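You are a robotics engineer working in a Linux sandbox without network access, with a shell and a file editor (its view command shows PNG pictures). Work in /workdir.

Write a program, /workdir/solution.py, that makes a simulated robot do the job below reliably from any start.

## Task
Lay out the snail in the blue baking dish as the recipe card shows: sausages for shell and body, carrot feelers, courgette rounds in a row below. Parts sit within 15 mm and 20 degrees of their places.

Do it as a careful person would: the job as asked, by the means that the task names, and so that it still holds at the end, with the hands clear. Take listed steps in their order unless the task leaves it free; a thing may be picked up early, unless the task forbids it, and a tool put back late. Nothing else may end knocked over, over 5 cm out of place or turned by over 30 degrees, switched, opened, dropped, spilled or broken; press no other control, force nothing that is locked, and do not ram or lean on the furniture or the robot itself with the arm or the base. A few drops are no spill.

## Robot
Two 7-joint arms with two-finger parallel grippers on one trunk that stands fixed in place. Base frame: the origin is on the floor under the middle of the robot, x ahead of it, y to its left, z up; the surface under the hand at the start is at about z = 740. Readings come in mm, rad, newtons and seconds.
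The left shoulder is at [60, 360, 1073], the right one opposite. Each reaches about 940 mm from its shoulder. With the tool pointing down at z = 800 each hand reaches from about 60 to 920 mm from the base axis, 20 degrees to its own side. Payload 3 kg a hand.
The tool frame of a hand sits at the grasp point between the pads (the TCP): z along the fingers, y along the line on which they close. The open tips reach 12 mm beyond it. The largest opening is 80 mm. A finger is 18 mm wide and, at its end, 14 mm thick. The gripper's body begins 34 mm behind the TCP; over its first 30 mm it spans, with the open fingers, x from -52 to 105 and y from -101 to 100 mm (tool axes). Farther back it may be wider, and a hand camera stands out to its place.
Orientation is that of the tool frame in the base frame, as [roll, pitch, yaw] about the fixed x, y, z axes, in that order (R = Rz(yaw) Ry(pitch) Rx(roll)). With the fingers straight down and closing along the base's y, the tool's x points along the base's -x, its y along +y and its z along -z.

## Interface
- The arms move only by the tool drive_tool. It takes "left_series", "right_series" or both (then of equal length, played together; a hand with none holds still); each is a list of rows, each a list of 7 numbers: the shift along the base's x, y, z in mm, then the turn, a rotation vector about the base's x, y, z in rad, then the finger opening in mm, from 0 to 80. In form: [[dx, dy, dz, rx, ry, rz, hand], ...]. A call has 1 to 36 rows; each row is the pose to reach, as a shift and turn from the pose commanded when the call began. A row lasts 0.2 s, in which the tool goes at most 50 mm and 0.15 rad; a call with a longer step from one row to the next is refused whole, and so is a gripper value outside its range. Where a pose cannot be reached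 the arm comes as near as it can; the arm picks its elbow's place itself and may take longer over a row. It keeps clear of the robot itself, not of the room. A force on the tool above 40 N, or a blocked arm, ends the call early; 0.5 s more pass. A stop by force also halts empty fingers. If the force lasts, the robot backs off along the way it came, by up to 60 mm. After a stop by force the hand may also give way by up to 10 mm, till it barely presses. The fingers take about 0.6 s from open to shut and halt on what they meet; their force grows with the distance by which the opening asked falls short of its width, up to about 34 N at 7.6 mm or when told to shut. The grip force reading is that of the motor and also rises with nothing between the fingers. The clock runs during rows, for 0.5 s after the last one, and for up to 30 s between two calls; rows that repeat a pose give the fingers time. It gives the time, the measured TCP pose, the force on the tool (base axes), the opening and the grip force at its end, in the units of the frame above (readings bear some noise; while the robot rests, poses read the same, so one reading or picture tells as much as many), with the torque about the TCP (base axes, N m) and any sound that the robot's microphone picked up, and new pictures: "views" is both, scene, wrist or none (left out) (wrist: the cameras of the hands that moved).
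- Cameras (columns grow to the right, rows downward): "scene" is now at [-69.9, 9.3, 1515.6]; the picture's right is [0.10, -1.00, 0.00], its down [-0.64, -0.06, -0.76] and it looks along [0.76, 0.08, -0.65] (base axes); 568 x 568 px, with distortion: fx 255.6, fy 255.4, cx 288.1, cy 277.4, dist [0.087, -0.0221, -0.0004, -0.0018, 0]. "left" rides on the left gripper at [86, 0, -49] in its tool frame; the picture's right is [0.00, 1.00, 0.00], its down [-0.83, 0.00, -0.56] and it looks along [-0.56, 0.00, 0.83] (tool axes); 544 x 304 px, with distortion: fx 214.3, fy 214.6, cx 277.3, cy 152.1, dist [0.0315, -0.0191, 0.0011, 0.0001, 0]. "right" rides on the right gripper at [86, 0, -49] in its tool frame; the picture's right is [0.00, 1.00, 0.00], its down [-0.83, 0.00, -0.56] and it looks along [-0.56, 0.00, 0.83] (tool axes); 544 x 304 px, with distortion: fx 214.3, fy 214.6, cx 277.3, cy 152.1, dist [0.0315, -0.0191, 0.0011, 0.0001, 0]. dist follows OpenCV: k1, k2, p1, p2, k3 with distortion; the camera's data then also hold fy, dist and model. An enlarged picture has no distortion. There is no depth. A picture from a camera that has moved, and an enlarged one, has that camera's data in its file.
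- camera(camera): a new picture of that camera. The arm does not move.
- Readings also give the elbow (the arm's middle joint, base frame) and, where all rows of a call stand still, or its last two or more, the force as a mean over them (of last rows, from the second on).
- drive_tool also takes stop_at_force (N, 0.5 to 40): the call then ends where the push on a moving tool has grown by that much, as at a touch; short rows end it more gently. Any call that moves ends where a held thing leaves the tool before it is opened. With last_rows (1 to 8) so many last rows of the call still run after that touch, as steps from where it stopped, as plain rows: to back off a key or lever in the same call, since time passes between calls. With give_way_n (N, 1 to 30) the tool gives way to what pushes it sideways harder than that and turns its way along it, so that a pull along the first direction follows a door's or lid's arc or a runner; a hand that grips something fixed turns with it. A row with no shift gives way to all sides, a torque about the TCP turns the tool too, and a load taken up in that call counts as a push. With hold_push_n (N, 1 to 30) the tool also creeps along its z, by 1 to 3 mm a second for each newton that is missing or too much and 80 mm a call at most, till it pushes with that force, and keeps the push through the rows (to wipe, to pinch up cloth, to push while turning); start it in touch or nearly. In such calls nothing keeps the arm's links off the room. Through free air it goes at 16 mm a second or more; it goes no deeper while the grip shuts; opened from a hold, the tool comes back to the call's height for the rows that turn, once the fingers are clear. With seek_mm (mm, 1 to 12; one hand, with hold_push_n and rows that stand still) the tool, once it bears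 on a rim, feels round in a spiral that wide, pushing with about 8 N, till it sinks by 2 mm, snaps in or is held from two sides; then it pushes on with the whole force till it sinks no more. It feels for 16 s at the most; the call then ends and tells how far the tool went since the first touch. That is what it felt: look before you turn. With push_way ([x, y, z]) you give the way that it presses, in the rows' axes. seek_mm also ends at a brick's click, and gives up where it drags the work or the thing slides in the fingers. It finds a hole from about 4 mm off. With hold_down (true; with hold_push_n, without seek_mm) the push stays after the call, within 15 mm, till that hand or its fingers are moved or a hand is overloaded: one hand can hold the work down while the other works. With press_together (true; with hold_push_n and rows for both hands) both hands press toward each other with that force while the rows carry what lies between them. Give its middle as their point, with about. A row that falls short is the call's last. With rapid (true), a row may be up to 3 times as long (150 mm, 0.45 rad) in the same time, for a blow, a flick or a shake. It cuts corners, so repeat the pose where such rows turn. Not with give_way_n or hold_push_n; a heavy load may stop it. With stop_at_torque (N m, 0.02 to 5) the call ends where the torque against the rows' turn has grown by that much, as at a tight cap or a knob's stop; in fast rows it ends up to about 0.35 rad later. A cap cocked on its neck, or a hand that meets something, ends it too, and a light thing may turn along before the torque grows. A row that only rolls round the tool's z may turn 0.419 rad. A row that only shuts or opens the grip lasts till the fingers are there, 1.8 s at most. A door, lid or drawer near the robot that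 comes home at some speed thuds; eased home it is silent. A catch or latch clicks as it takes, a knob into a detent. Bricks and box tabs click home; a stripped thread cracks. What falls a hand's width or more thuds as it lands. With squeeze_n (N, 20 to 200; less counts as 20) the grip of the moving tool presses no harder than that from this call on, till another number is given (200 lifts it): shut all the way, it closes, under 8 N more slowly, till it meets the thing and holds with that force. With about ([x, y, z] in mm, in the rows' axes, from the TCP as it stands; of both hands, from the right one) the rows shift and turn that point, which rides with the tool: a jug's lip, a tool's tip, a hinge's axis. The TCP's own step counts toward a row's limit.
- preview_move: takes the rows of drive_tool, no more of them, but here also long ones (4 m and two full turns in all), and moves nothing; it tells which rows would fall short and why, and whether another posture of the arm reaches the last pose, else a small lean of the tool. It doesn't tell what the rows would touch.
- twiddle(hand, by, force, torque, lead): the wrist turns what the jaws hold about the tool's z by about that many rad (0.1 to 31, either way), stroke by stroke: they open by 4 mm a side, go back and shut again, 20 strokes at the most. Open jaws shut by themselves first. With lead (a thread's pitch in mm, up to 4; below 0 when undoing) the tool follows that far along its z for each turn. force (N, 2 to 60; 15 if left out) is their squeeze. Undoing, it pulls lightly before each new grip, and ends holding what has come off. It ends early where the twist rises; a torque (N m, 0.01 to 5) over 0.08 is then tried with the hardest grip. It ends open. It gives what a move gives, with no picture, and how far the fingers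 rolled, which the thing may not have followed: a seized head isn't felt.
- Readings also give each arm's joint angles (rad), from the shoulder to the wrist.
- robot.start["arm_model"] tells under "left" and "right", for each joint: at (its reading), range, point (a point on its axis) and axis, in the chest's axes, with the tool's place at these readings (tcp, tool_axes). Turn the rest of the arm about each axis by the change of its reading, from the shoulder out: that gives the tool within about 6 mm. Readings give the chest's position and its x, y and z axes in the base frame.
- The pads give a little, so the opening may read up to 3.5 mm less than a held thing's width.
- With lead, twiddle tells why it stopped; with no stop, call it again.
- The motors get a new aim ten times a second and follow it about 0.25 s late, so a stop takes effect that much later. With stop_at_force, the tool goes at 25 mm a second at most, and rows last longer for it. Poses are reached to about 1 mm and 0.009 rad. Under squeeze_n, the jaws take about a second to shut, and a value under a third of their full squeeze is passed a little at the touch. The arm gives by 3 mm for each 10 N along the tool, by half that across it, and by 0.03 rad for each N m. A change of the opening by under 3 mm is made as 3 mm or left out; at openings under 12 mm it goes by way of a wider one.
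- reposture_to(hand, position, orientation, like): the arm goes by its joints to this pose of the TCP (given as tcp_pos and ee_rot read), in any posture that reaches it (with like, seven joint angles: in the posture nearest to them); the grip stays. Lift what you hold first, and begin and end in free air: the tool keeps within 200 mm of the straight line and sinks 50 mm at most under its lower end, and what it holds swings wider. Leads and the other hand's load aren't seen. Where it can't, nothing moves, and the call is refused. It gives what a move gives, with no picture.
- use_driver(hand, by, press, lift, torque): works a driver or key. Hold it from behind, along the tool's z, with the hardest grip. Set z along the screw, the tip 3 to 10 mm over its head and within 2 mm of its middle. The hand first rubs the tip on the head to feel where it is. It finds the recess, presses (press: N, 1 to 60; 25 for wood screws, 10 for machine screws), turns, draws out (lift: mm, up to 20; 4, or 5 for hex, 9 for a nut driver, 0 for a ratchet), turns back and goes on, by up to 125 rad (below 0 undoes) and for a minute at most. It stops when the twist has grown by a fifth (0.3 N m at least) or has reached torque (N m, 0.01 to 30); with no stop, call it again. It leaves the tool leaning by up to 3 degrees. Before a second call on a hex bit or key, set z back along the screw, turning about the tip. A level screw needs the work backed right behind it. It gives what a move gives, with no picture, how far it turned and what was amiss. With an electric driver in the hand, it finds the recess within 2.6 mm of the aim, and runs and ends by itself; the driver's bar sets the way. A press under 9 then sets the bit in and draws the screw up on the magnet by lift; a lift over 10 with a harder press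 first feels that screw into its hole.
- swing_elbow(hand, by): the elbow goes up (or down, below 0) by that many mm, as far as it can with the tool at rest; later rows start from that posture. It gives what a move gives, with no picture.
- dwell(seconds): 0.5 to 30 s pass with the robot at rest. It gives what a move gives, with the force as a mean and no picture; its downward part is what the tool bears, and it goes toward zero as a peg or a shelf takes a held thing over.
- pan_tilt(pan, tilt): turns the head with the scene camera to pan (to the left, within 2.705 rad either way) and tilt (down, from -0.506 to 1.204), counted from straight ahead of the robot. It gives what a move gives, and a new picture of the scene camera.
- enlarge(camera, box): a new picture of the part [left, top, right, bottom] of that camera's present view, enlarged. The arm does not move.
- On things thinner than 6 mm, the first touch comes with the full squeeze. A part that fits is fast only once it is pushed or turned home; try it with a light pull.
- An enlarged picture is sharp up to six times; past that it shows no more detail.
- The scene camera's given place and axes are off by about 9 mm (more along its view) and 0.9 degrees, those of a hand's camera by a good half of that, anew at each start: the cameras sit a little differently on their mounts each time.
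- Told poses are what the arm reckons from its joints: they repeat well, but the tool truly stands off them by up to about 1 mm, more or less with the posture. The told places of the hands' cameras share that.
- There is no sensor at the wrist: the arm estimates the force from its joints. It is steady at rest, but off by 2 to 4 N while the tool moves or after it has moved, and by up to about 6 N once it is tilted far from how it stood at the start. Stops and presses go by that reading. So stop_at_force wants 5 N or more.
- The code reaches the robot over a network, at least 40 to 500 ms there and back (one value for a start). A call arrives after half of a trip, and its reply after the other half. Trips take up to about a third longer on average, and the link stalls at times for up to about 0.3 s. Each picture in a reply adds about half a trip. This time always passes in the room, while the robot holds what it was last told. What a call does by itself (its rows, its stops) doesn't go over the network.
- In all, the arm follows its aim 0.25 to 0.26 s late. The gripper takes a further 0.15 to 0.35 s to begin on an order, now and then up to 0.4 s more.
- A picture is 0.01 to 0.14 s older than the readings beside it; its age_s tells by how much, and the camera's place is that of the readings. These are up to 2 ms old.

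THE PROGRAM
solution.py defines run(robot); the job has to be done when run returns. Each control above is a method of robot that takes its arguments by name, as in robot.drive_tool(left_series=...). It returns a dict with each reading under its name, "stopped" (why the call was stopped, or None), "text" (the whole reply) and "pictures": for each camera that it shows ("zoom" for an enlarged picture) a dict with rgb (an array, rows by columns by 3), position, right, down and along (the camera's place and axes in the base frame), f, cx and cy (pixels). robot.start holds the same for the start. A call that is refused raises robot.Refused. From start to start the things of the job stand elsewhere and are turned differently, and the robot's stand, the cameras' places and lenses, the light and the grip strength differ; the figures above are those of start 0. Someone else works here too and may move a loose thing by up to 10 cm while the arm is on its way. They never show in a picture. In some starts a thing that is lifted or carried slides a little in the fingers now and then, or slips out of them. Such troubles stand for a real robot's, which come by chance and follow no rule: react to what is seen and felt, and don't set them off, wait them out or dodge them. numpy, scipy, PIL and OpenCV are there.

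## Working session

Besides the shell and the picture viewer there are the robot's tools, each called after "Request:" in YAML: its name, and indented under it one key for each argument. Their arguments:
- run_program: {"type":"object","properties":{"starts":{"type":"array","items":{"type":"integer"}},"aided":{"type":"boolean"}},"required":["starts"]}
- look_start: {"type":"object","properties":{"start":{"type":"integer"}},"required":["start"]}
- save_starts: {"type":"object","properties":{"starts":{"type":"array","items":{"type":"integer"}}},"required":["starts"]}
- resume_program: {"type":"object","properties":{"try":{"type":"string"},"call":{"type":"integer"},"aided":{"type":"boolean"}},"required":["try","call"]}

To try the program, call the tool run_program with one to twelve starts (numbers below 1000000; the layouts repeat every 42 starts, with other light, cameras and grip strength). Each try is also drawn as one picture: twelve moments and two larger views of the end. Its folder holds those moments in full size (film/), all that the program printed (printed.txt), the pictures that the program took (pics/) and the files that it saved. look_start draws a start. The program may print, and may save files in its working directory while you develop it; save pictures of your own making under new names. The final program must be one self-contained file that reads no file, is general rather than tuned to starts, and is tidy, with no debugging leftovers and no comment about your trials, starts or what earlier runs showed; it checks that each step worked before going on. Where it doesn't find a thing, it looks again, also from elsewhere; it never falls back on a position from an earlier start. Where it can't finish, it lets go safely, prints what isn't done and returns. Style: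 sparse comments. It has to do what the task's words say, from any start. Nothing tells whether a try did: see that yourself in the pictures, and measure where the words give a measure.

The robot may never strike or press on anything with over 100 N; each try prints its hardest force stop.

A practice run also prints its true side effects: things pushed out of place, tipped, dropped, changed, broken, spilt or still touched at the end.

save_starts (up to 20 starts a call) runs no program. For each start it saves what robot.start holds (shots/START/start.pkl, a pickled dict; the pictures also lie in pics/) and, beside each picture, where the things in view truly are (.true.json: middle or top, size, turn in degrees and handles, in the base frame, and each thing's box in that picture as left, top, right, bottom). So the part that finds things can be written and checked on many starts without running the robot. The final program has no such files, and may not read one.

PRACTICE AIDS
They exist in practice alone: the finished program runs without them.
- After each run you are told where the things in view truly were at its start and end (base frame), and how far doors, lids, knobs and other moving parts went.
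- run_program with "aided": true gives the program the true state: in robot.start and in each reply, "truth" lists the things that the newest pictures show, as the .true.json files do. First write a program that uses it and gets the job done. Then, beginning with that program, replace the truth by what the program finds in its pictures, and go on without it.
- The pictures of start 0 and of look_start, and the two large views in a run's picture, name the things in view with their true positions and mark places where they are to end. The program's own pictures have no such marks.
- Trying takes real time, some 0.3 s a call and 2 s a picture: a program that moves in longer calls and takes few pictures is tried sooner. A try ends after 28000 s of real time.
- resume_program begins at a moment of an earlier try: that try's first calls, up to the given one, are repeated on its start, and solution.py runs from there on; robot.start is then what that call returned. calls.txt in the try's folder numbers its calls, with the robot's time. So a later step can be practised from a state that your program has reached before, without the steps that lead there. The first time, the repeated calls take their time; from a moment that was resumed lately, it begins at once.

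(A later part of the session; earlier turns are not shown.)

```bash
cd /workdir; cat src/e_job.py
```

```text
# ---------------------------------------------------------------- the job

# Where a hand looks from: ahead of, outward of and above the board's middle; the tool's turn and lean.
SURVEY = [(-60, 20, 184, 1.2, 0), (-70, 60, 254, 0.3, 0), (-30, 130, 254, -1.3, 0), (-200, 290, 214, 0, -0.2),
          (-10, 330, 184, 0, 0), (-50, 420, 184, -1.3, 0), (80, 370, 184, -2.8, 0.25)]
SLOTS = [slot for step in RECIPE for slot in step]


class Job:
    def __init__(self, robot):
        self.robot, self.world, self.dish_moved, self.doubted = robot, None, False, set()
        self.arms = [Arm(robot, "left", 1), Arm(robot, "right", -1)]
        self.laid, self.tries, self.last, self.troubles = {}, dict.fromkeys(SLOTS, 0), None, 0

    def attempt(self, step, *arguments):
        """Do a step; if it goes wrong, say so and give False."""
        try:
            step(*arguments)
            return True
        except (Mishap, self.robot.Refused, ValueError, IndexError) as trouble:
            if isinstance(trouble, (ValueError, IndexError)): debug(_tb.format_exc())
            print(f"Trouble: {trouble}.")
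            self.troubles += 1
            return False

    def park(self, arm):
        if arm.at(arm.rest, DOWN):
            return
        if self.world:
            arm.travel(self.world, arm.rest, DOWN)
        elif arm.move((arm.rest, DOWN)):
            raise Mishap(f"the {arm.name} hand can't move aside")

    def use(self, arm):
        self.park(self.arms[arm is self.arms[0]])
        if arm.tangled and not arm.load:
            debug("   untangle", arm.name)
            arm.untangle(self.world)

    def nearest_arm(self, p):
        return min(self.arms, key=lambda arm: norm(arm.shoulder - p))

    # ------------------------------------------------------------ looking

    def find_dish(self):
        for arm in self.arms:
            self.park(arm)
        for pan, tilt in ((None, None), (0.0, 0.8), (0.3, 0.65), (-0.3, 0.65), (0.0, 0.5)):
            reply = self.robot.camera(camera="scene") if pan is None else self.robot.pan_tilt(pan=pan, tilt=tilt)
            place = spot_dish(View(reply["pictures"]["scene"], Camera()))
            if place:
                return place
        raise Mishap("the blue dish isn't in sight")

    def look_over(self, arm, stations, twist=0.0):
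        self.use(arm)
        board = self.world.board
        return [arm.look(self.world, board.world(np.array([ahead, arm.side * outward, above])), turn + twist, lean)
                for ahead, outward, above, turn, lean in stations]

    def survey(self, stations=SURVEY, twist=0.0):
        first, second = sorted(self.arms, key=lambda arm: arm.at(arm.rest, DOWN))
        return self.look_over(first, stations, twist) + self.look_over(second, stations, twist)

    def begin(self):
        self.world = world = World(*self.find_dish())
        views = self.survey()
        calibrate(world, views)
        if agreement(world, world.dish, views)[0] < 0.6:
            raise Mishap("the dish isn't where it seemed to be")
        detect(world, views)
        refine(world, views)
        for part, pale in paleness(world, world.parts, views).items():
            part.suspect = pale > 0.16
            if pale > 0.1: debug(f"   survey: {part.kind} {part.p} pale {pale:.2f}")

    def follow_dish(self):
        """Find the dish anew; what lies in it has gone with it."""
        world, old = self.world, self.world.dish
        x, y, yaw = self.find_dish()
        world.dish = old.moved((x, y, old.p[2]), rot_z(yaw))
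        views = self.survey(SURVEY[:3])
        adjust(world, [world.dish], views, (30, 20, 12, 8, 5, 3, 2), sliding)
        for part in world.others():
            if rect_distance(old.local(part.p), *Dish.size) < 0:
                part.p, part.R = world.dish.world(old.local(part.p)), world.dish.R @ old.R.T @ part.R
                part.views = []
        review(world, views)
        self.dish_moved = False

    def look_round(self, p, twist):
        arm = self.nearest_arm(p)
        self.use(arm)
        return [arm.look(self.world, np.array([p[0], p[1], z]), turn - twist)
                for z, turn in ((880, 0.9), (930, -0.3), (880, -1.5))]

    def locate(self):
        """Find what is missing: first round the place where it was, then everywhere."""
        if self.dish_moved:
            self.follow_dish()
        for part in self.world.parts:
            if not part.known and part.searches < 3:
                if part.p.any():
                    review(self.world, self.look_round(part.p, 0.3 * part.searches))
                if not part.known:
                    twist = (-0.4, 0.4, -0.8)[part.searches]
                    for other in self.world.parts:
                        other.searches += 1
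                    review(self.world, self.survey(twist=twist))
        for part in self.world.others():
            part.searches = 0

    def check_dish(self, arm):
        """Where the hand's view casts doubt on the dish's place, look from higher up."""
        if not dish_stands(self.world, [arm.view]) and not contents_stand(self.world, arm.view):
            debug("   dish in doubt")
            pose = arm.aim_p, arm.aim_R
            self.confirm_dish(self.look_over(arm, SURVEY[:2]))
            arm.travel(self.world, *pose, look=True)

    def confirm_dish(self, views):
        self.dish_moved = not dish_stands(self.world, views)
        if self.dish_moved:
            raise Mishap("the dish has moved")

    def check_parts(self, view):
        """Track the parts in a new view; gives those that don't lie as they were thought to."""
        changed = set()
        for part in self.world.others():
            before = part.moved(part.p, part.R)
            part.known = track(self.world, part, [view])
            shift, turn = part.offset(before)
            if not part.known or shift > 2.5: debug(f"   track {part.kind} {before.p} known {part.known} {shift:.1f} {turn:.2f}")
            if not part.known or shift > 4 or turn > 0.12:
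                changed.add(part)
        return changed

    # ------------------------------------------------------------ handling

    def approach(self, arm, part, p, R, opening):
        """Hover, look once more, and go down to the pose by feel; gives the shift that the look called for."""
        self.use(arm)
        arm.grip, before = float(np.clip(opening, 0, 80)), part.moved(part.p, part.R)
        arm.travel(self.world, p - HOVER * R[:, 2], R, look=True)
        self.check_dish(arm)
        rechecked, self.doubted = self.doubted, self.check_parts(arm.view)
        if self.doubted - rechecked:
            raise Mishap("something seems to have moved")
        for other in self.doubted:
            other.known = True
        shift = part.world(before.local(p)) - p
        if abs(arm.opening - arm.grip) > 2:
            arm.set_grip(arm.grip)
        hover = p + shift - HOVER * R[:, 2], R
        if arm.move(hover, (p + shift, R), stop_at_force=8) and norm(arm.p - p - shift) > 3:
            debug("   stop at", arm.p, "for", p + shift)
            arm.move(hover)
            part.known = False
            raise Mishap(f"the fingers met something above the {part.kind}")
        return shift

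    def withdraw(self, arm):
        back = arm.aim_p - 32 * arm.aim_R[:, 2]
        if arm.move((back, arm.aim_R), (back + 40 * UP, arm.aim_R), look=True):
            arm.see()

    def pick(self, arm, part, grasp):
        self.approach(arm, part, grasp.p, grasp.R, grasp.opening)
        self.shut_on(arm, part, grasp)

    def shut_on(self, arm, part, grasp):
        arm.set_grip(0)
        if abs(grasp.width - arm.opening - 2) > 2: debug(f"   opening {arm.opening:.1f} for {grasp.width:.1f}")
        if not 0.6 * grasp.width - 1 < arm.opening < grasp.width + 4 + 20 * abs(grasp.skew):
            arm.set_grip(grasp.opening)
            self.withdraw(arm)
            part.known = False
            raise Mishap(f"the fingers didn't shut on the {part.kind}")
        arm.load, arm.hold, part.views = part, grasp[None], []
        arm.hold.cost = np.zeros(1)

    def reach(self, arm, options):
        """The grasps that this arm can get to."""
        options = options[:]
        hover = carried(HAND_POINTS, options.p - HOVER * options.R[..., 2], options.R)
        options.cost = (options.cost + arm_cost(arm, options.p, options.R) + 0.3 * arm.at(arm.rest, DOWN)
                        + cramp(self.world.card_distance(hover).min(-1), 12, 4, 7)
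                        + 0.04 * abs(arm.angles(options.p, options.R)[1] - arm.angles(arm.p, arm.R)[1]))
        return options.best()

    def plan(self, part, goal, skews=(0.0,)):
        """Ways to move the part, cheapest first: cost, arm, grasp, and whether it goes straight to the goal."""
        plans, every = [], grasps(self.world, part, skews)
        for arm in self.arms:
            options = self.reach(arm, every)
            if not options:
                continue
            direct = goal and layings(self.world, arm, part, goal, options[options.skew == 0], disc(6, 3), 300)
            if direct:
                plans.append((direct.cost[0], arm, direct[0], True))
            options.cost = options.cost + relay_cost(part, options) + 2.5 + 3 * part.relays
            options = options.best()
            if options:
                plans.append((options.cost[0], arm, options[0], False))
        return sorted(plans, key=lambda plan: plan[0])

    def relay(self, arm, goal):
        """Where to set the held part down in the open, best placed for going on to the goal."""
        world, part = self.world, arm.load
        options = relays(world, arm, part, arm.hold, self.nearest_arm(goal.p) if goal else arm, goal)
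        if not options:
            raise Mishap(f"there is no room for the {part.kind}")
        if goal:
            options = options.distinct(options.to_R[:, :2, 0] * 1.5, options.to_p[:, :2] / 90)[:6]
            pose = part.p, part.R
            for k in range(len(options)):
                self.release_at(part, options.to_p[k], options.to_R[k], arm.hold)
                options.cost[k] += min([plan[0] for plan in self.plan(part, goal) if plan[3]] + [30])
            part.p, part.R = pose
            debug("   relay costs", options.cost)
        return options.best()[0]

    def release_at(self, part, p, R, hold):
        part.p, part.R = p + R @ hold.held_p[0], R @ hold.held_R[0]
        part.face_up()
        adopt(part, laid_flat(self.world, part))

    def check_hold(self, arm):
        """See in the hand's last view how the part lies between the fingers."""
        world, part, hold = self.world, arm.load, arm.hold
        part.p, part.R = arm.p + arm.R @ hold.held_p[0], arm.R @ hold.held_R[0]
        if part.relays < 3:
            fit_held(world, part, arm.view)
        _d = (part.p - arm.p) @ arm.R - hold.held_p[0], np.degrees(rotvec(arm.R.T @ part.R @ hold.held_R[0].T))
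        if norm(_d[0]) > 1 or norm(_d[1]) > 2: debug(f"   held {agreement(world, part, [arm.view])[0]:.2f}", *_d, arm.opening)
        if arm.opening < 4:
            raise Mishap(f"the {part.kind} has slipped out")
        hold.held_p, hold.held_R = ((part.p - arm.p) @ arm.R)[None], (arm.R.T @ part.R)[None]

    def carry(self, arm, goal, direct):
        """Lay the held part at the goal, or else in the open."""
        world, part, hold = self.world, arm.load, arm.hold
        aims = direct and layings(world, arm, part, goal, hold, disc(8, 2), 50)
        aim = aims[0] if aims else self.relay(arm, goal)
        arm.travel(world, aim.to_p + HOVER * UP, aim.to_R, look=True)
        if not self.dish_moved:
            self.check_dish(arm)
        self.check_hold(arm)
        gap = RELEASE if aims else WIDE_RELEASE
        if aims:
            aims = layings(world, arm, part, goal, hold, disc(8, 2), 50)
            if aims:
                aim = aims[0]
                if aim.cost > 1.5: debug(f"   aim cost {aim.cost:.1f} shift", aim.to_p + aim.to_R @ aim.held_p - goal.p)
            elif norm(rotvec(hold.held_R[0] @ aim.held_R.T)) > 0.26 or norm(hold.held_p[0] - aim.held_p) > 5:
                part.relays += 1
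                return self.carry(arm, goal, False)
        R = aim.to_R
        p = resting(world, part.shape, aim.to_p, R, hold.held_p[0], hold.held_R[0], aim.width + gap)[0]
        if norm(p + HOVER * UP - arm.p) > 15 or norm(rotvec(R @ arm.R.T)) > 0.15:
            arm.travel(world, p + HOVER * UP, R)
        stop = arm.move((p + HOVER * UP, R), (p - 1.0 * UP, R), stop_at_force=6)
        if stop and (abs(arm.p[2] - p[2]) > 1.5 or "as much as" not in stop): debug("   set-down stop", arm.p - p, stop[:75] if "as much as" not in stop else "")
        if stop and (arm.p[2] > p[2] + 9 or arm.opening < 4):
            raise Mishap(f"the {part.kind} didn't come down")
        self.let_go(arm, gap)
        self.check_parts(arm.view)

    def let_go(self, arm, gap):
        self.release_at(arm.load, arm.p, arm.R, arm.hold)
        arm.load, width = None, min(arm.hold.width[0], arm.opening + 3.5)
        arm.set_grip(max(width, arm.opening + 1) + gap)
        self.withdraw(arm)

    def drag(self, arm, part, drag):
        shift = self.approach(arm, part, drag.p + 6 * UP, drag.R, drag.opening)
        arm.move((drag.p + shift - 3 * UP, drag.R), stop_at_force=5)
        places, frames = dragged(part, drag, np.r_[np.zeros(4), np.linspace(0, 1, 24)])
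        arm.follow(places + arm.aim_p - places[0], frames, hold_push_n=7, push_way=[0, 0, -1])
        arm.move((arm.p + 15 * UP, arm.R))
        self.withdraw(arm)
        part.p, part.R, part.known = part.p + drag.shift, rot_z(drag.turn) @ part.R, False

    def shift(self, parts, goal):
        """Bring one of the parts to the goal or nearer to that end; with no goal, out of the way."""
        best = None
        for part in parts:
            plans = self.plan(part, goal)
            if plans and (not best or plans[0][0] < best[0] - 1):
                best = *plans[0], part
            if best and best[0] < 2:
                break
        part = self.last = best[4] if best else parts[0]
        if not best or best[0] > 9 or part.misses > 1:
            arm = self.nearest_arm(part.p)
            now = freeing_cost(self.world, arm, part)
            drag = part.flat and now > 7 - 3 * part.misses and best_drag(self.world, arm, part, now + 2 * part.misses)
            if drag:
                debug(f"  drag {part.kind} {part.p} {np.degrees(part.yaw):.0f} now {now:.1f} cost {drag.cost:.1f} by {drag.shift} {np.degrees(drag.turn):.0f}")
                part.misses = 0
                return self.drag(arm, part, drag)
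            plans = self.plan(part, goal, SKEWS)
            if not plans:
                return self.make_room(part, goal)
            best = *plans[0], part
        _, arm, grasp, direct, part = best
        debug(f"  {arm.name} takes {part.kind} {part.p} tilt {np.degrees(part.tilt):.0f} cost {best[0]:.1f} direct {direct} lean {np.degrees(np.arccos(-grasp.R[2, 2])):.0f}")
        doubtful = part.tilt > 0.3 and (part.shape.rocks or part.tilt > 1.1)
        part.misses += 1
        self.pick(arm, part, grasp)
        part.misses, part.relays = 0, part.relays + (not direct)
        self.carry(arm, goal, direct)
        part.known &= not doubtful

    def hand_over(self, giver, taker):
        """The hands face each other, and the taker grips the part from its other side."""
        world, part, quarter = self.world, giver.load, -giver.side * np.pi / 2
        giver.travel(world, MEETING, tool_frame(quarter, (quarter, 0, 0)), look=True)
        self.check_hold(giver)
        options = takeovers(world, part, giver.hold)
        if not options:
            raise Mishap(f"the other hand has no room on the {part.kind}")
        options.p, options.R = giver.p + turned(giver.R, options.p), giver.R @ options.R
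        options.cost = options.cost + 0.5 * taker.angles(options.p, options.R)[2] ** 2
        grasp = options.best()[0]
        debug(f"   takeover cost {grasp.cost:.1f} width {grasp.width:.1f}", grasp.p, grasp.held_p)
        taker.grip = grasp.opening
        try:
            taker.travel(world, grasp.p - 1.4 * HOVER * grasp.R[:, 2], grasp.R)
            if taker.move((grasp.p, grasp.R), stop_at_force=8) and norm(taker.p - grasp.p) > 3:
                self.withdraw(taker)
                raise Mishap(f"the {taker.name} hand didn't get to the {part.kind}")
            self.shut_on(taker, part, grasp)
            giver.load = None
            giver.set_grip(giver.hold.width[0] + 2 * RELEASE)
            self.withdraw(giver)
        finally:
            self.park(taker if giver.load else giver)

    def turn_over(self, part, goal):
        """Bring a sausage's browned side up, and set it down in the open."""
        part.flips, self.last = part.flips + 1, part
        part.upside_down = part.flips < 4
        plans, every = [], grasps(self.world, part)
        for giver, taker in (self.arms, self.arms[::-1]):
            options = self.reach(giver, every)
            options = options.distinct(options.along * 20, options.held_R[:, 2] * 3)
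            for k in range(min(len(options), 30)):
                taken = takeovers(self.world, part, options[k:k + 1])
                if taken:
                    plans.append((options.cost[k] + taken.cost[0], giver, taker, options[k]))
        cost, giver, taker, grasp = min(plans, key=lambda plan: plan[0], default=(BARRED, None, None, None))
        debug(f"  turn over {part.kind} {part.p} cost {cost:.1f}", giver and giver.name, grasp and grasp.held_p)
        if not plans or (cost > 8 and part.flips < 2):
            return self.shift([part], None)
        if taker.tangled:
            self.use(taker)
        self.pick(giver, part, grasp)
        self.hand_over(giver, taker)
        part.upside_down, part.suspect = False, True
        self.carry(taker, goal, False)

    def make_room(self, part, goal):
        """Take a neighbour away from a part that can't be gripped."""
        skin = part.world(part.shape.skin)
        crowd = [other for other in self.world.others(part)
                 if other not in self.laid.values() and other.distance(skin).min() < 30]
        if not goal or not crowd:
            part.known = False
            raise Mishap(f"the {part.kind} can't be gripped")
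        self.shift(crowd, None)

    def recover(self):
        """Get the hands empty and off the work."""
        for arm in self.arms:
            for _ in range(3):
                if not arm.load:
                    break
                arm.set_grip(0)
                if arm.opening < 4:
                    self.release_at(arm.load, arm.p, arm.R, arm.hold)
                    arm.load.known, arm.load = False, None
                    break
                if arm.tangled:
                    self.attempt(arm.untangle, self.world)
                if self.dish_moved:
                    self.attempt(self.follow_dish)
                self.attempt(self.carry, arm, None, False)
            if arm.load:
                arm.move((np.array([*arm.p[:2], TABLE_Z]), arm.R), stop_at_force=6)
                part = arm.load
                self.let_go(arm, WIDE_RELEASE)
                part.known = False
            if arm.tangled and self.world:
                self.attempt(arm.untangle, self.world)

    # ------------------------------------------------------------ the recipe

    def in_place(self, part, slot, strict=False):
        shift, turn = part.offset(self.world.goal(slot))
        far, askew = (9, 11) if strict else (12.5, 16)
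        return part.known and part.tilt < 0.2 and shift < far and np.degrees(turn) < askew

    def advance(self, slot):
        """Take one step toward filling the slot, unless it is filled or no part is left for it."""
        self.locate()
        world, goal = self.world, self.world.goal(slot)
        strict = not self.laid.pop(slot, None) and self.tries[slot] < 4
        free = [part for part in world.others() if part not in self.laid.values()]
        parts = sorted((part for part in free if part.kind == goal.kind), key=lambda part: norm(part.p - goal.p))
        begun = [part for part in parts if norm(part.p - goal.p) < 30] or [part for part in parts if part is self.last]
        parts = begun[:1] or parts[:3]
        if parts and parts[0].upside_down:
            self.tries[slot] = 0
            self.turn_over(parts[0], goal)
        elif parts and self.in_place(parts[0], slot, strict):
            self.laid[slot] = parts[0]
            if any(part.suspect for part in self.laid.values()):
                self.inspect()
        elif parts:
            if self.tries[slot] > 0: debug(f"{slot} try {self.tries[slot] + 1}")
            skin = goal.world(goal.shape.skin)
            blockers = [part for part in free if part is not parts[0] and part.distance(skin).min() < 14]
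            self.shift(blockers or parts, None if blockers else goal)

    def fill(self, slot):
        while self.tries[slot] < 14 and self.troubles < 40:
            if not self.attempt(self.advance, slot):
                self.recover()
            if slot in self.laid or all(part.kind != slot[0] or part.searches >= 3 or part in self.laid.values()
                                        for part in self.world.parts):
                return
            self.tries[slot] += 1

    def missing(self, slots=SLOTS):
        return [slot for slot in slots if slot not in self.laid or not self.in_place(self.laid[slot], slot)]

    def inspect(self):
        views = self.survey(SURVEY[:3])
        self.confirm_dish(views)
        adjust(self.world, [self.world.dish], views, (8, 5, 3, 2), sliding)
        for part in self.laid.values():
            chosen = best_views(part, views, least=0.4)
            if len(chosen) > 1:
                found, quality = fit(self.world, part, chosen, (6, 4, 3, 2), part)
                adopt(part, found)
                part.known = quality > 0.55
        for part, pale in paleness(self.world, self.laid.values(), views).items():
            part.suspect, part.upside_down = False, pale > 0.26 and part.flips < 4
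            if pale > 0.1: debug(f"   inspection: {part.kind} {part.p} pale {pale:.2f}")
        self.laid = {slot: part for slot, part in self.laid.items() if not part.upside_down}
        self.locate()

    def work(self):
        for _ in range(3):
            if self.attempt(self.begin):
                break
            self.recover()
        else:
            return
        slots = []
        for step in RECIPE:
            slots += step
            for _ in range(3):
                for slot in slots + step:
                    self.fill(slot)
                if self.attempt(self.inspect) and not self.missing(slots):
                    break
                debug("inspection:", self.missing(slots))
                self.recover()
                for part in self.world.parts:
                    part.searches = min(part.searches, 2)


def run(robot):
    job = Job(robot)
    try:
        job.work()
    finally:
        job.recover()
        for arm in job.arms:
            job.attempt(job.park, arm)
    debug("END", " ".join(f"{slot[0][:2]}:{part.offset(job.world.goal(slot))[0]:.0f}/{np.degrees(part.offset(job.world.goal(slot))[1]):.0f}" for slot, part in job.laid.items()), "DISH", job.world.dish.p[0], job.world.dish.p[1], job.world.dish.yaw)
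    for kind, right, above, _ in job.missing():
        print(f"Not done: the {kind} {right:.0f} mm right of and {above:.0f} mm above the dish's middle.")
    if not job.missing():
        print("The snail is laid out.")
```

```bash
cd /workdir; cat src/a_geom.py
```

```text
"""Lay out the sausage snail of the recipe card in the blue baking dish. Lengths are in mm."""
import contextlib
import copy

import cv2
import numpy as np
from scipy.ndimage import binary_fill_holes, map_coordinates, uniform_filter1d
from scipy.spatial import KDTree
from scipy.spatial.transform import Rotation

TABLE_Z, BOARD_Z, FLOOR_Z, RIM_Z = 740.0, 752.0, 758.0, 792.0
UP = np.array([0.0, 0.0, 1.0])
DOWN = np.diag([-1.0, 1.0, -1.0])
TIP = 12.4

# The card's view from above, step by step: kind, middle (right of and above the dish's middle), turn in degrees.
RECIPE = [
    [("round", x, -95.3, 0) for x in (150, 100, 50, 0, -50, -100, -150)],
    [("horseshoe", -64.0, 17.8, 90), ("tight", -24.0, 34.8, -90), ("long", -85.1, 63.1, 45),
     ("long", -85.2, -27.5, 135), ("short", -4.4, 69.8, -45), ("short", -4.4, -0.5, -135)],
    [("straight", 12.5, -52.6, 0), ("straight", 85.5, -12.0, 68), ("carrot", 86.0, 71.6, 108),
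     ("carrot", 137.3, 61.5, 50)],
]


# ---------------------------------------------------------------- geometry

def norm(a):
    return np.linalg.norm(a, axis=-1)


def unit(a):
    return a / (norm(a)[..., None] + 1e-12)


def dot(a, b):
    return (a * b).sum(-1)


def rot(vector):
    vector = np.array(vector, float)
    return Rotation.from_rotvec(vector.reshape(-1, 3)).as_matrix().reshape(*vector.shape, 3)


def inverse(matrix):
    return np.swapaxes(matrix, -1, -2)


def turned(matrix, vector):
    return (matrix @ vector[..., None])[..., 0]


def rotvec(matrix):
    return Rotation.from_matrix(matrix).as_rotvec()


def rot_z(angle):
    return rot(np.multiply.outer(angle, UP))


def wrap(angle):
    return (angle + np.pi) % (2 * np.pi) - np.pi


def swing(a, b):
    """The shortest turn from direction a to direction b, as a rotation vector."""
    axis = np.cross(a, b)
    return unit(axis) * np.arctan2(norm(axis), dot(a, b))[..., None]


def rect_distance(points, hx, hy, corner=0.0):
    x, y = abs(points[..., 0]) - hx + corner, abs(points[..., 1]) - hy + corner
    return np.hypot(np.maximum(x, 0), np.maximum(y, 0)) + np.minimum(np.maximum(x, y), 0) - corner


def extrude(flat, height):
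    return np.hypot(np.maximum(flat, 0), np.maximum(height, 0)) + np.minimum(np.maximum(flat, height), 0)


def rect_loop(hx, hy, corner, step):
    """Points round a rounded rectangle, and their outward normals."""
    points, normals = [], []
    for i, signs in enumerate([(1, 1, 0), (-1, 1, 0), (-1, -1, 0), (1, -1, 0)]):
        centre = np.array([hx - corner, hy - corner, 0]) * signs
        for a in (i + np.linspace(0, 1, 7 if corner else 2)) * np.pi / 2:
            normals.append(np.array([np.cos(a), np.sin(a), 0]))
            points.append(centre + corner * normals[-1])
        start, normal, length = points[-1], normals[-1], 2 * ((hy if i % 2 else hx) - corner)
        for s in np.linspace(0, length, int(length / step) + 2)[1:-1]:
            points.append(start + s * np.cross(UP, normal))
            normals.append(normal)
    return np.array(points), np.array(normals)


def facing(normals, outward):
    return normals * np.where(dot(normals, outward) < 0, -1, 1)[:, None]


class Tube:
    """A sausage: an arc along x that bulges toward +y, with round ends."""
    colour, radius, half_height = "meat", 9.3, 9.0

    def __init__(self, bend, half_length):
        self.bend, self.half_length, self.half_angle = bend, half_length, half_length / bend
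        self.hub = -bend * (1 + np.cos(self.half_angle)) / 2
        self.beads, self.tangents = self.spine(np.linspace(-half_length, half_length, 15))
        self.bead_radius, self.bulge = self.radius, self.beads[7, 1]
        self.rocks = 2 < self.bulge < 8
        ball = unit(np.array([(x, y, z) for x in (-1, 0, 1) for y in (-1, 0, 1) for z in (-1, 0, 1) if x or y or z]))
        self.skin = (self.beads[:, None] + ball * [self.radius, self.radius, self.half_height]).reshape(-1, 3)
        self.skin = self.skin[self.distance(self.skin) > -0.6]

    def spine(self, s):
        a = np.asarray(s) / self.bend
        return (np.stack([self.bend * np.sin(a), self.hub + self.bend * np.cos(a), 0 * a], -1),
                np.stack([np.cos(a), -np.sin(a), 0 * a], -1))

    def distance(self, points):
        x, y = points[..., 0], points[..., 1] - self.hub
        a = np.clip(np.arctan2(x, y), -self.half_angle, self.half_angle)
        return np.sqrt((x - self.bend * np.sin(a)) ** 2 + (y - self.bend * np.cos(a)) ** 2
                       + points[..., 2] ** 2) - self.radius

    def grips(self):
        """Places to grip, the directions along the pads there, and their costs."""
        if self.bend < 25:
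            return np.array([self.beads[7], self.beads[0] * (0, 1, 0)]), np.eye(3)[:2], np.array([0, 0.8])
        s = np.linspace(-1, 1, 13)
        return *self.spine(s * (self.half_length - 3)), 0.4 * s ** 2 + 0.8 * s ** 6

    def drag_points(self):
        """Pairs of places on the top, for the two fingertips."""
        places = np.array([[-0.6, 0.6], [-0.85, 0.2], [-0.2, 0.85]]) * self.half_length
        return self.spine(places)[0] + self.half_height * UP

    def extent(self, centre, along, across):
        """From where to where the part reaches across a grip, between the pads."""
        beads = self.spine(np.linspace(-1, 1, 61) * self.half_length)[0] - centre[:, None]
        square = self.radius ** 2 - np.maximum(abs(dot(beads, along[:, None])) - 9, 0) ** 2
        middle, half = dot(beads, across[:, None]), np.where(square > 0, np.sqrt(abs(square)), -np.inf)
        return (middle - half).min(1), (middle + half).max(1)

    def outline(self, eye):
        sight = unit(self.beads - eye)
        side = unit(np.cross(self.tangents, sight))
        centres, normals = [self.beads, self.beads], [side, -side]
        a = np.linspace(0, np.pi, 9)[1:-1, None]
        for i, way in ((0, -1), (-1, 1)):
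            centres.append(np.tile(self.beads[i], (len(a), 1)))
            normals.append(np.cos(a) * side[i] + way * np.sin(a) * np.cross(sight[i], side[i]))
        normals = np.vstack(normals)
        points = np.vstack(centres) + self.radius * normals
        free = norm(np.cross(self.beads - eye, unit(points - eye)[:, None])).min(1) > self.radius - 0.4
        free[1::2] &= norm(points[1::2] - (0, self.hub, 0)) > 15
        return points[free], normals[free]


class Slab:
    """An upright prism on a rounded rectangle."""
    rocks = False

    def __init__(self, colour, hx, hy, corner, half_height, step=5.0):
        self.colour, self.size, self.half_height = colour, (hx, hy, corner), half_height
        self.loop, self.normals = rect_loop(hx, hy, corner, step)
        self.skin = np.vstack([self.loop + z * half_height * UP for z in (-1, 0, 1)])
        self.beads, self.bead_radius = (self.loop - 0.8 * half_height * self.normals)[::2], 1.25 * half_height

    def distance(self, points):
        return extrude(rect_distance(points, *self.size), abs(points[..., 2]) - self.half_height)

    def grips(self):
        if self.size[2]:
            return np.zeros((12, 3)), rot_z(np.arange(12) * np.pi / 12)[..., 0], np.zeros(12)
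        centres = np.vstack([np.outer(np.arange(-18, 19, 6), (1, 0, 0)), np.outer((-6, -3, 0, 3, 6), (0, 1, 0))])
        return centres, np.eye(3)[[0] * 7 + [1] * 5], norm(centres / (18, 6, 1)) ** 2 + np.repeat((0, 0.6), (7, 5))

    def drag_points(self):
        ways = rot_z(np.arange(6 if self.size[2] else 1) * np.pi / 6)[..., 0] * 0.55 * self.size[0]
        return np.stack([-ways, ways], 1) + self.half_height * UP

    def extent(self, centre, along, across):
        reach = dot(self.skin - centre[:, None], across[:, None])
        return reach.min(1), reach.max(1)

    def outline(self, eye):
        front = dot(self.loop - eye, self.normals) < 0
        points, normals = [], []
        for way in (1, -1):
            edge = self.loop + way * self.half_height * UP
            shown = front != (way * eye[2] > self.half_height)
            across = unit(np.cross(np.cross(UP, self.normals), edge - eye))
            points.append(edge[shown])
            normals.append(facing(across, self.normals + way * UP)[shown])
        flip = front != np.roll(front, 1)
        for z in (-0.5, 0, 0.5):
            edge = (self.loop + np.roll(self.loop, 1, 0))[flip] / 2 + z * self.half_height * UP
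            points.append(edge)
            normals.append(facing(unit(np.cross(UP, edge - eye)), edge))
        return np.vstack(points), np.vstack(normals)


class Dish:
    """Its origin is the middle of the rim."""
    colour, size, half_height = "blue", (135.0, 190.0, 25.0), RIM_Z - 2.5 - BOARD_Z

    def __init__(self):
        self.loop, self.normals = rect_loop(*self.size, 12.0)

    def distance(self, points):
        flat, z = rect_distance(points, *self.size), points[..., 2]
        return np.minimum(extrude(abs(flat + 0.5) - 3.5, z - 2.5), extrude(flat, z + RIM_Z - 2.5 - FLOOR_Z))

    def outline(self, eye):
        sight = unit(self.loop - eye)
        normals = facing(unit(np.cross(np.cross(UP, self.normals), sight)), self.normals)
        shown = dot(sight, self.normals) > -0.12
        return (self.loop + 2.5 * normals)[shown], normals[shown]


SHAPES = {
    "long": Tube(71.0, 44.2), "short": Tube(54.3, 31.0), "horseshoe": Tube(37.0, 46.8), "tight": Tube(20.2, 19.4),
    "straight": Tube(1e4, 38.2), "carrot": Slab("orange", 25, 6.5, 0, 6.5), "round": Slab("green", 18, 18, 18, 7),
    "board": Slab("white", 170, 430, 0, 6, 20.0), "dish": Dish(),
}
PERIOD = {"round": np.pi / 12, "straight": np.pi, "carrot": np.pi}


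class Body:
    def __init__(self, kind, p=(0, 0, 0), R=np.eye(3)):
        self.kind, self.shape = kind, SHAPES[kind]
        self.p, self.R = np.array(p, float), R
        self.flat, self.views = True, []
        self.known = self.suspect = self.upside_down = False
        self.searches = self.relays = self.misses = self.flips = 0

    def moved(self, p, R):
        other = copy.copy(self)
        other.p, other.R = np.array(p, float), R
        return other

    def local(self, points):
        return (points - self.p) @ self.R

    def world(self, points):
        return points @ self.R.T + self.p

    def distance(self, points):
        return self.shape.distance(self.local(points))

    @property
    def yaw(self):
        return np.arctan2(self.R[1, 0], self.R[0, 0])

    @property
    def tilt(self):
        return np.arccos(min(abs(self.R[2, 2]), 1.0))

    def face_up(self):
        """Of the poses that look alike, take the one with z uppermost."""
        if self.kind == "straight":
            y = unit(np.cross(UP, self.R[:, 0]))
            self.R = np.column_stack([self.R[:, 0], y, np.cross(self.R[:, 0], y)])
        elif self.kind == "carrot":
            self.R = max((self.R @ rot([k * np.pi / 2, 0, 0]) for k in range(4)), key=lambda R: R[2, 2])
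        elif self.R[2, 2] < 0:
            self.R = self.R @ DOWN

    def offset(self, other):
        """How far apart two poses of a part are, in mm and rad."""
        period = PERIOD.get(self.kind, 2 * np.pi)
        turn = abs((self.yaw - other.yaw + period / 2) % period - period / 2)
        return norm(self.p - other.p), 0.0 if self.kind == "round" else turn


class World:
    """The table with the board, the dish, the card that leans behind them, and the parts."""
    CARD_FOOT, CARD_MIDDLE, CARD_HALF, CARD_LEAN = 198.0, 17.0, 218.0, 0.34

    def __init__(self, x, y, yaw):
        self.dish = Body("dish", (x, y, RIM_Z - 2.5), rot_z(yaw))
        self.board = Body("board", (x, y, BOARD_Z - 6), rot_z(yaw))
        self.parts = [Body(slot[0]) for step in RECIPE for slot in step]

    def goal(self, slot):
        kind, right, above, turn = slot
        p = self.dish.world(np.array([above, -right, 0.0]))
        p[2] = FLOOR_Z + SHAPES[kind].half_height
        return Body(kind, p, rot_z(self.dish.yaw + np.radians(turn - 90)))

    def level(self, points):
        on_board = rect_distance(self.board.local(points), *self.board.shape.size) < 0
        in_dish = rect_distance(self.dish.local(points), *Dish.size) < 0
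        return np.where(in_dish, FLOOR_Z, np.where(on_board, BOARD_Z, TABLE_Z))

    def behind_card(self, local):
        return (local[..., 0] - self.CARD_FOOT - self.CARD_LEAN * (local[..., 2] + 6)) / np.hypot(1, self.CARD_LEAN)

    def card_distance(self, points):
        local = self.board.local(points)
        return extrude(-self.behind_card(local), abs(local[..., 1] - self.CARD_MIDDLE) - self.CARD_HALF) - 3

    def fixed_distance(self, points):
        return np.minimum.reduce([points[..., 2] - TABLE_Z, self.board.distance(points), self.dish.distance(points),
                                  self.card_distance(points)])

    def others(self, skip=None):
        return [part for part in self.parts if part.known and part is not skip]

    def part_distance(self, points, skip=None):
        result = np.full(points.shape[:-1], 60.0)
        x, y = np.ascontiguousarray(points[..., 0]), np.ascontiguousarray(points[..., 1])
        low = points[..., 2] < 815
        for part in self.others(skip):
            near = low & (abs(x - part.p[0]) < 85) & (abs(y - part.p[1]) < 85)
            result[near] = np.minimum(result[near], part.distance(points[near]))
        return result

    def distance(self, points, skip=None):
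        return np.minimum(self.fixed_distance(points), self.part_distance(points, skip))

    def hidden(self, eye, points):
        """Whether the board's edge, the dish's wall or the card stands between the eye and the points."""
        def sight_at(z):
            return points + (eye - points) * ((z - points[:, 2]) / (eye[2] - points[:, 2]))[:, None]
        board = (points[:, 2] < BOARD_Z - 0.5) & (self.board.distance(sight_at(BOARD_Z)) < 1)
        foot, rim = (rect_distance(self.dish.local(q), *Dish.size) for q in (points, sight_at(RIM_Z)))
        wall = (points[:, 2] < RIM_Z - 8) & ((foot * rim < 0) | (abs(rim) < 6))
        a, b = self.board.local(points), self.board.local(eye)
        depth_a, depth_b = self.behind_card(a), self.behind_card(b)
        crossing = a[:, 1] + (b[1] - a[:, 1]) * depth_a / np.maximum(depth_a - depth_b, 1e-6)
        return board | wall | ((depth_a > 0) & (abs(crossing - self.CARD_MIDDLE) < self.CARD_HALF))


def finger_points(opening):
    """The outline of both fingers in the tool frame: a block at the tip, flaring out toward the hand."""
    one = [(x, y, z) for x in (-9, -3, 3, 9) for y, z in
           ((0, TIP), (7, TIP), (14, TIP), (14, 7), (14, 2), (14, -3), (17.5, -9), (21, -15), (24.5, -21), (29, -29))]
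    one = np.array(one + [(x, 0, 5) for x in (-9, 9)], float)
    one = one + np.multiply.outer(np.asarray(opening) / 2, (0, 1, 0))[..., None, :]
    return np.concatenate([one, one * (1, -1, 1)], -2)


HAND_POINTS = np.vstack([rect_loop(30, 101, 0, 16)[0] - 34 * UP, rect_loop(52, 101, 0, 40)[0] - 62 * UP,
                         rect_loop(20, 23, 0, 16)[0] + (86, 0, -36), rect_loop(24, 23, 0, 30)[0] + (94, 0, -70),
                         rect_loop(11, 60, 0, 16)[0] + (-41, 0, -40)]
                        + [rect_loop(60, 60, 60, 99)[0][::4] - z * UP for z in (130, 200, 260)])
```

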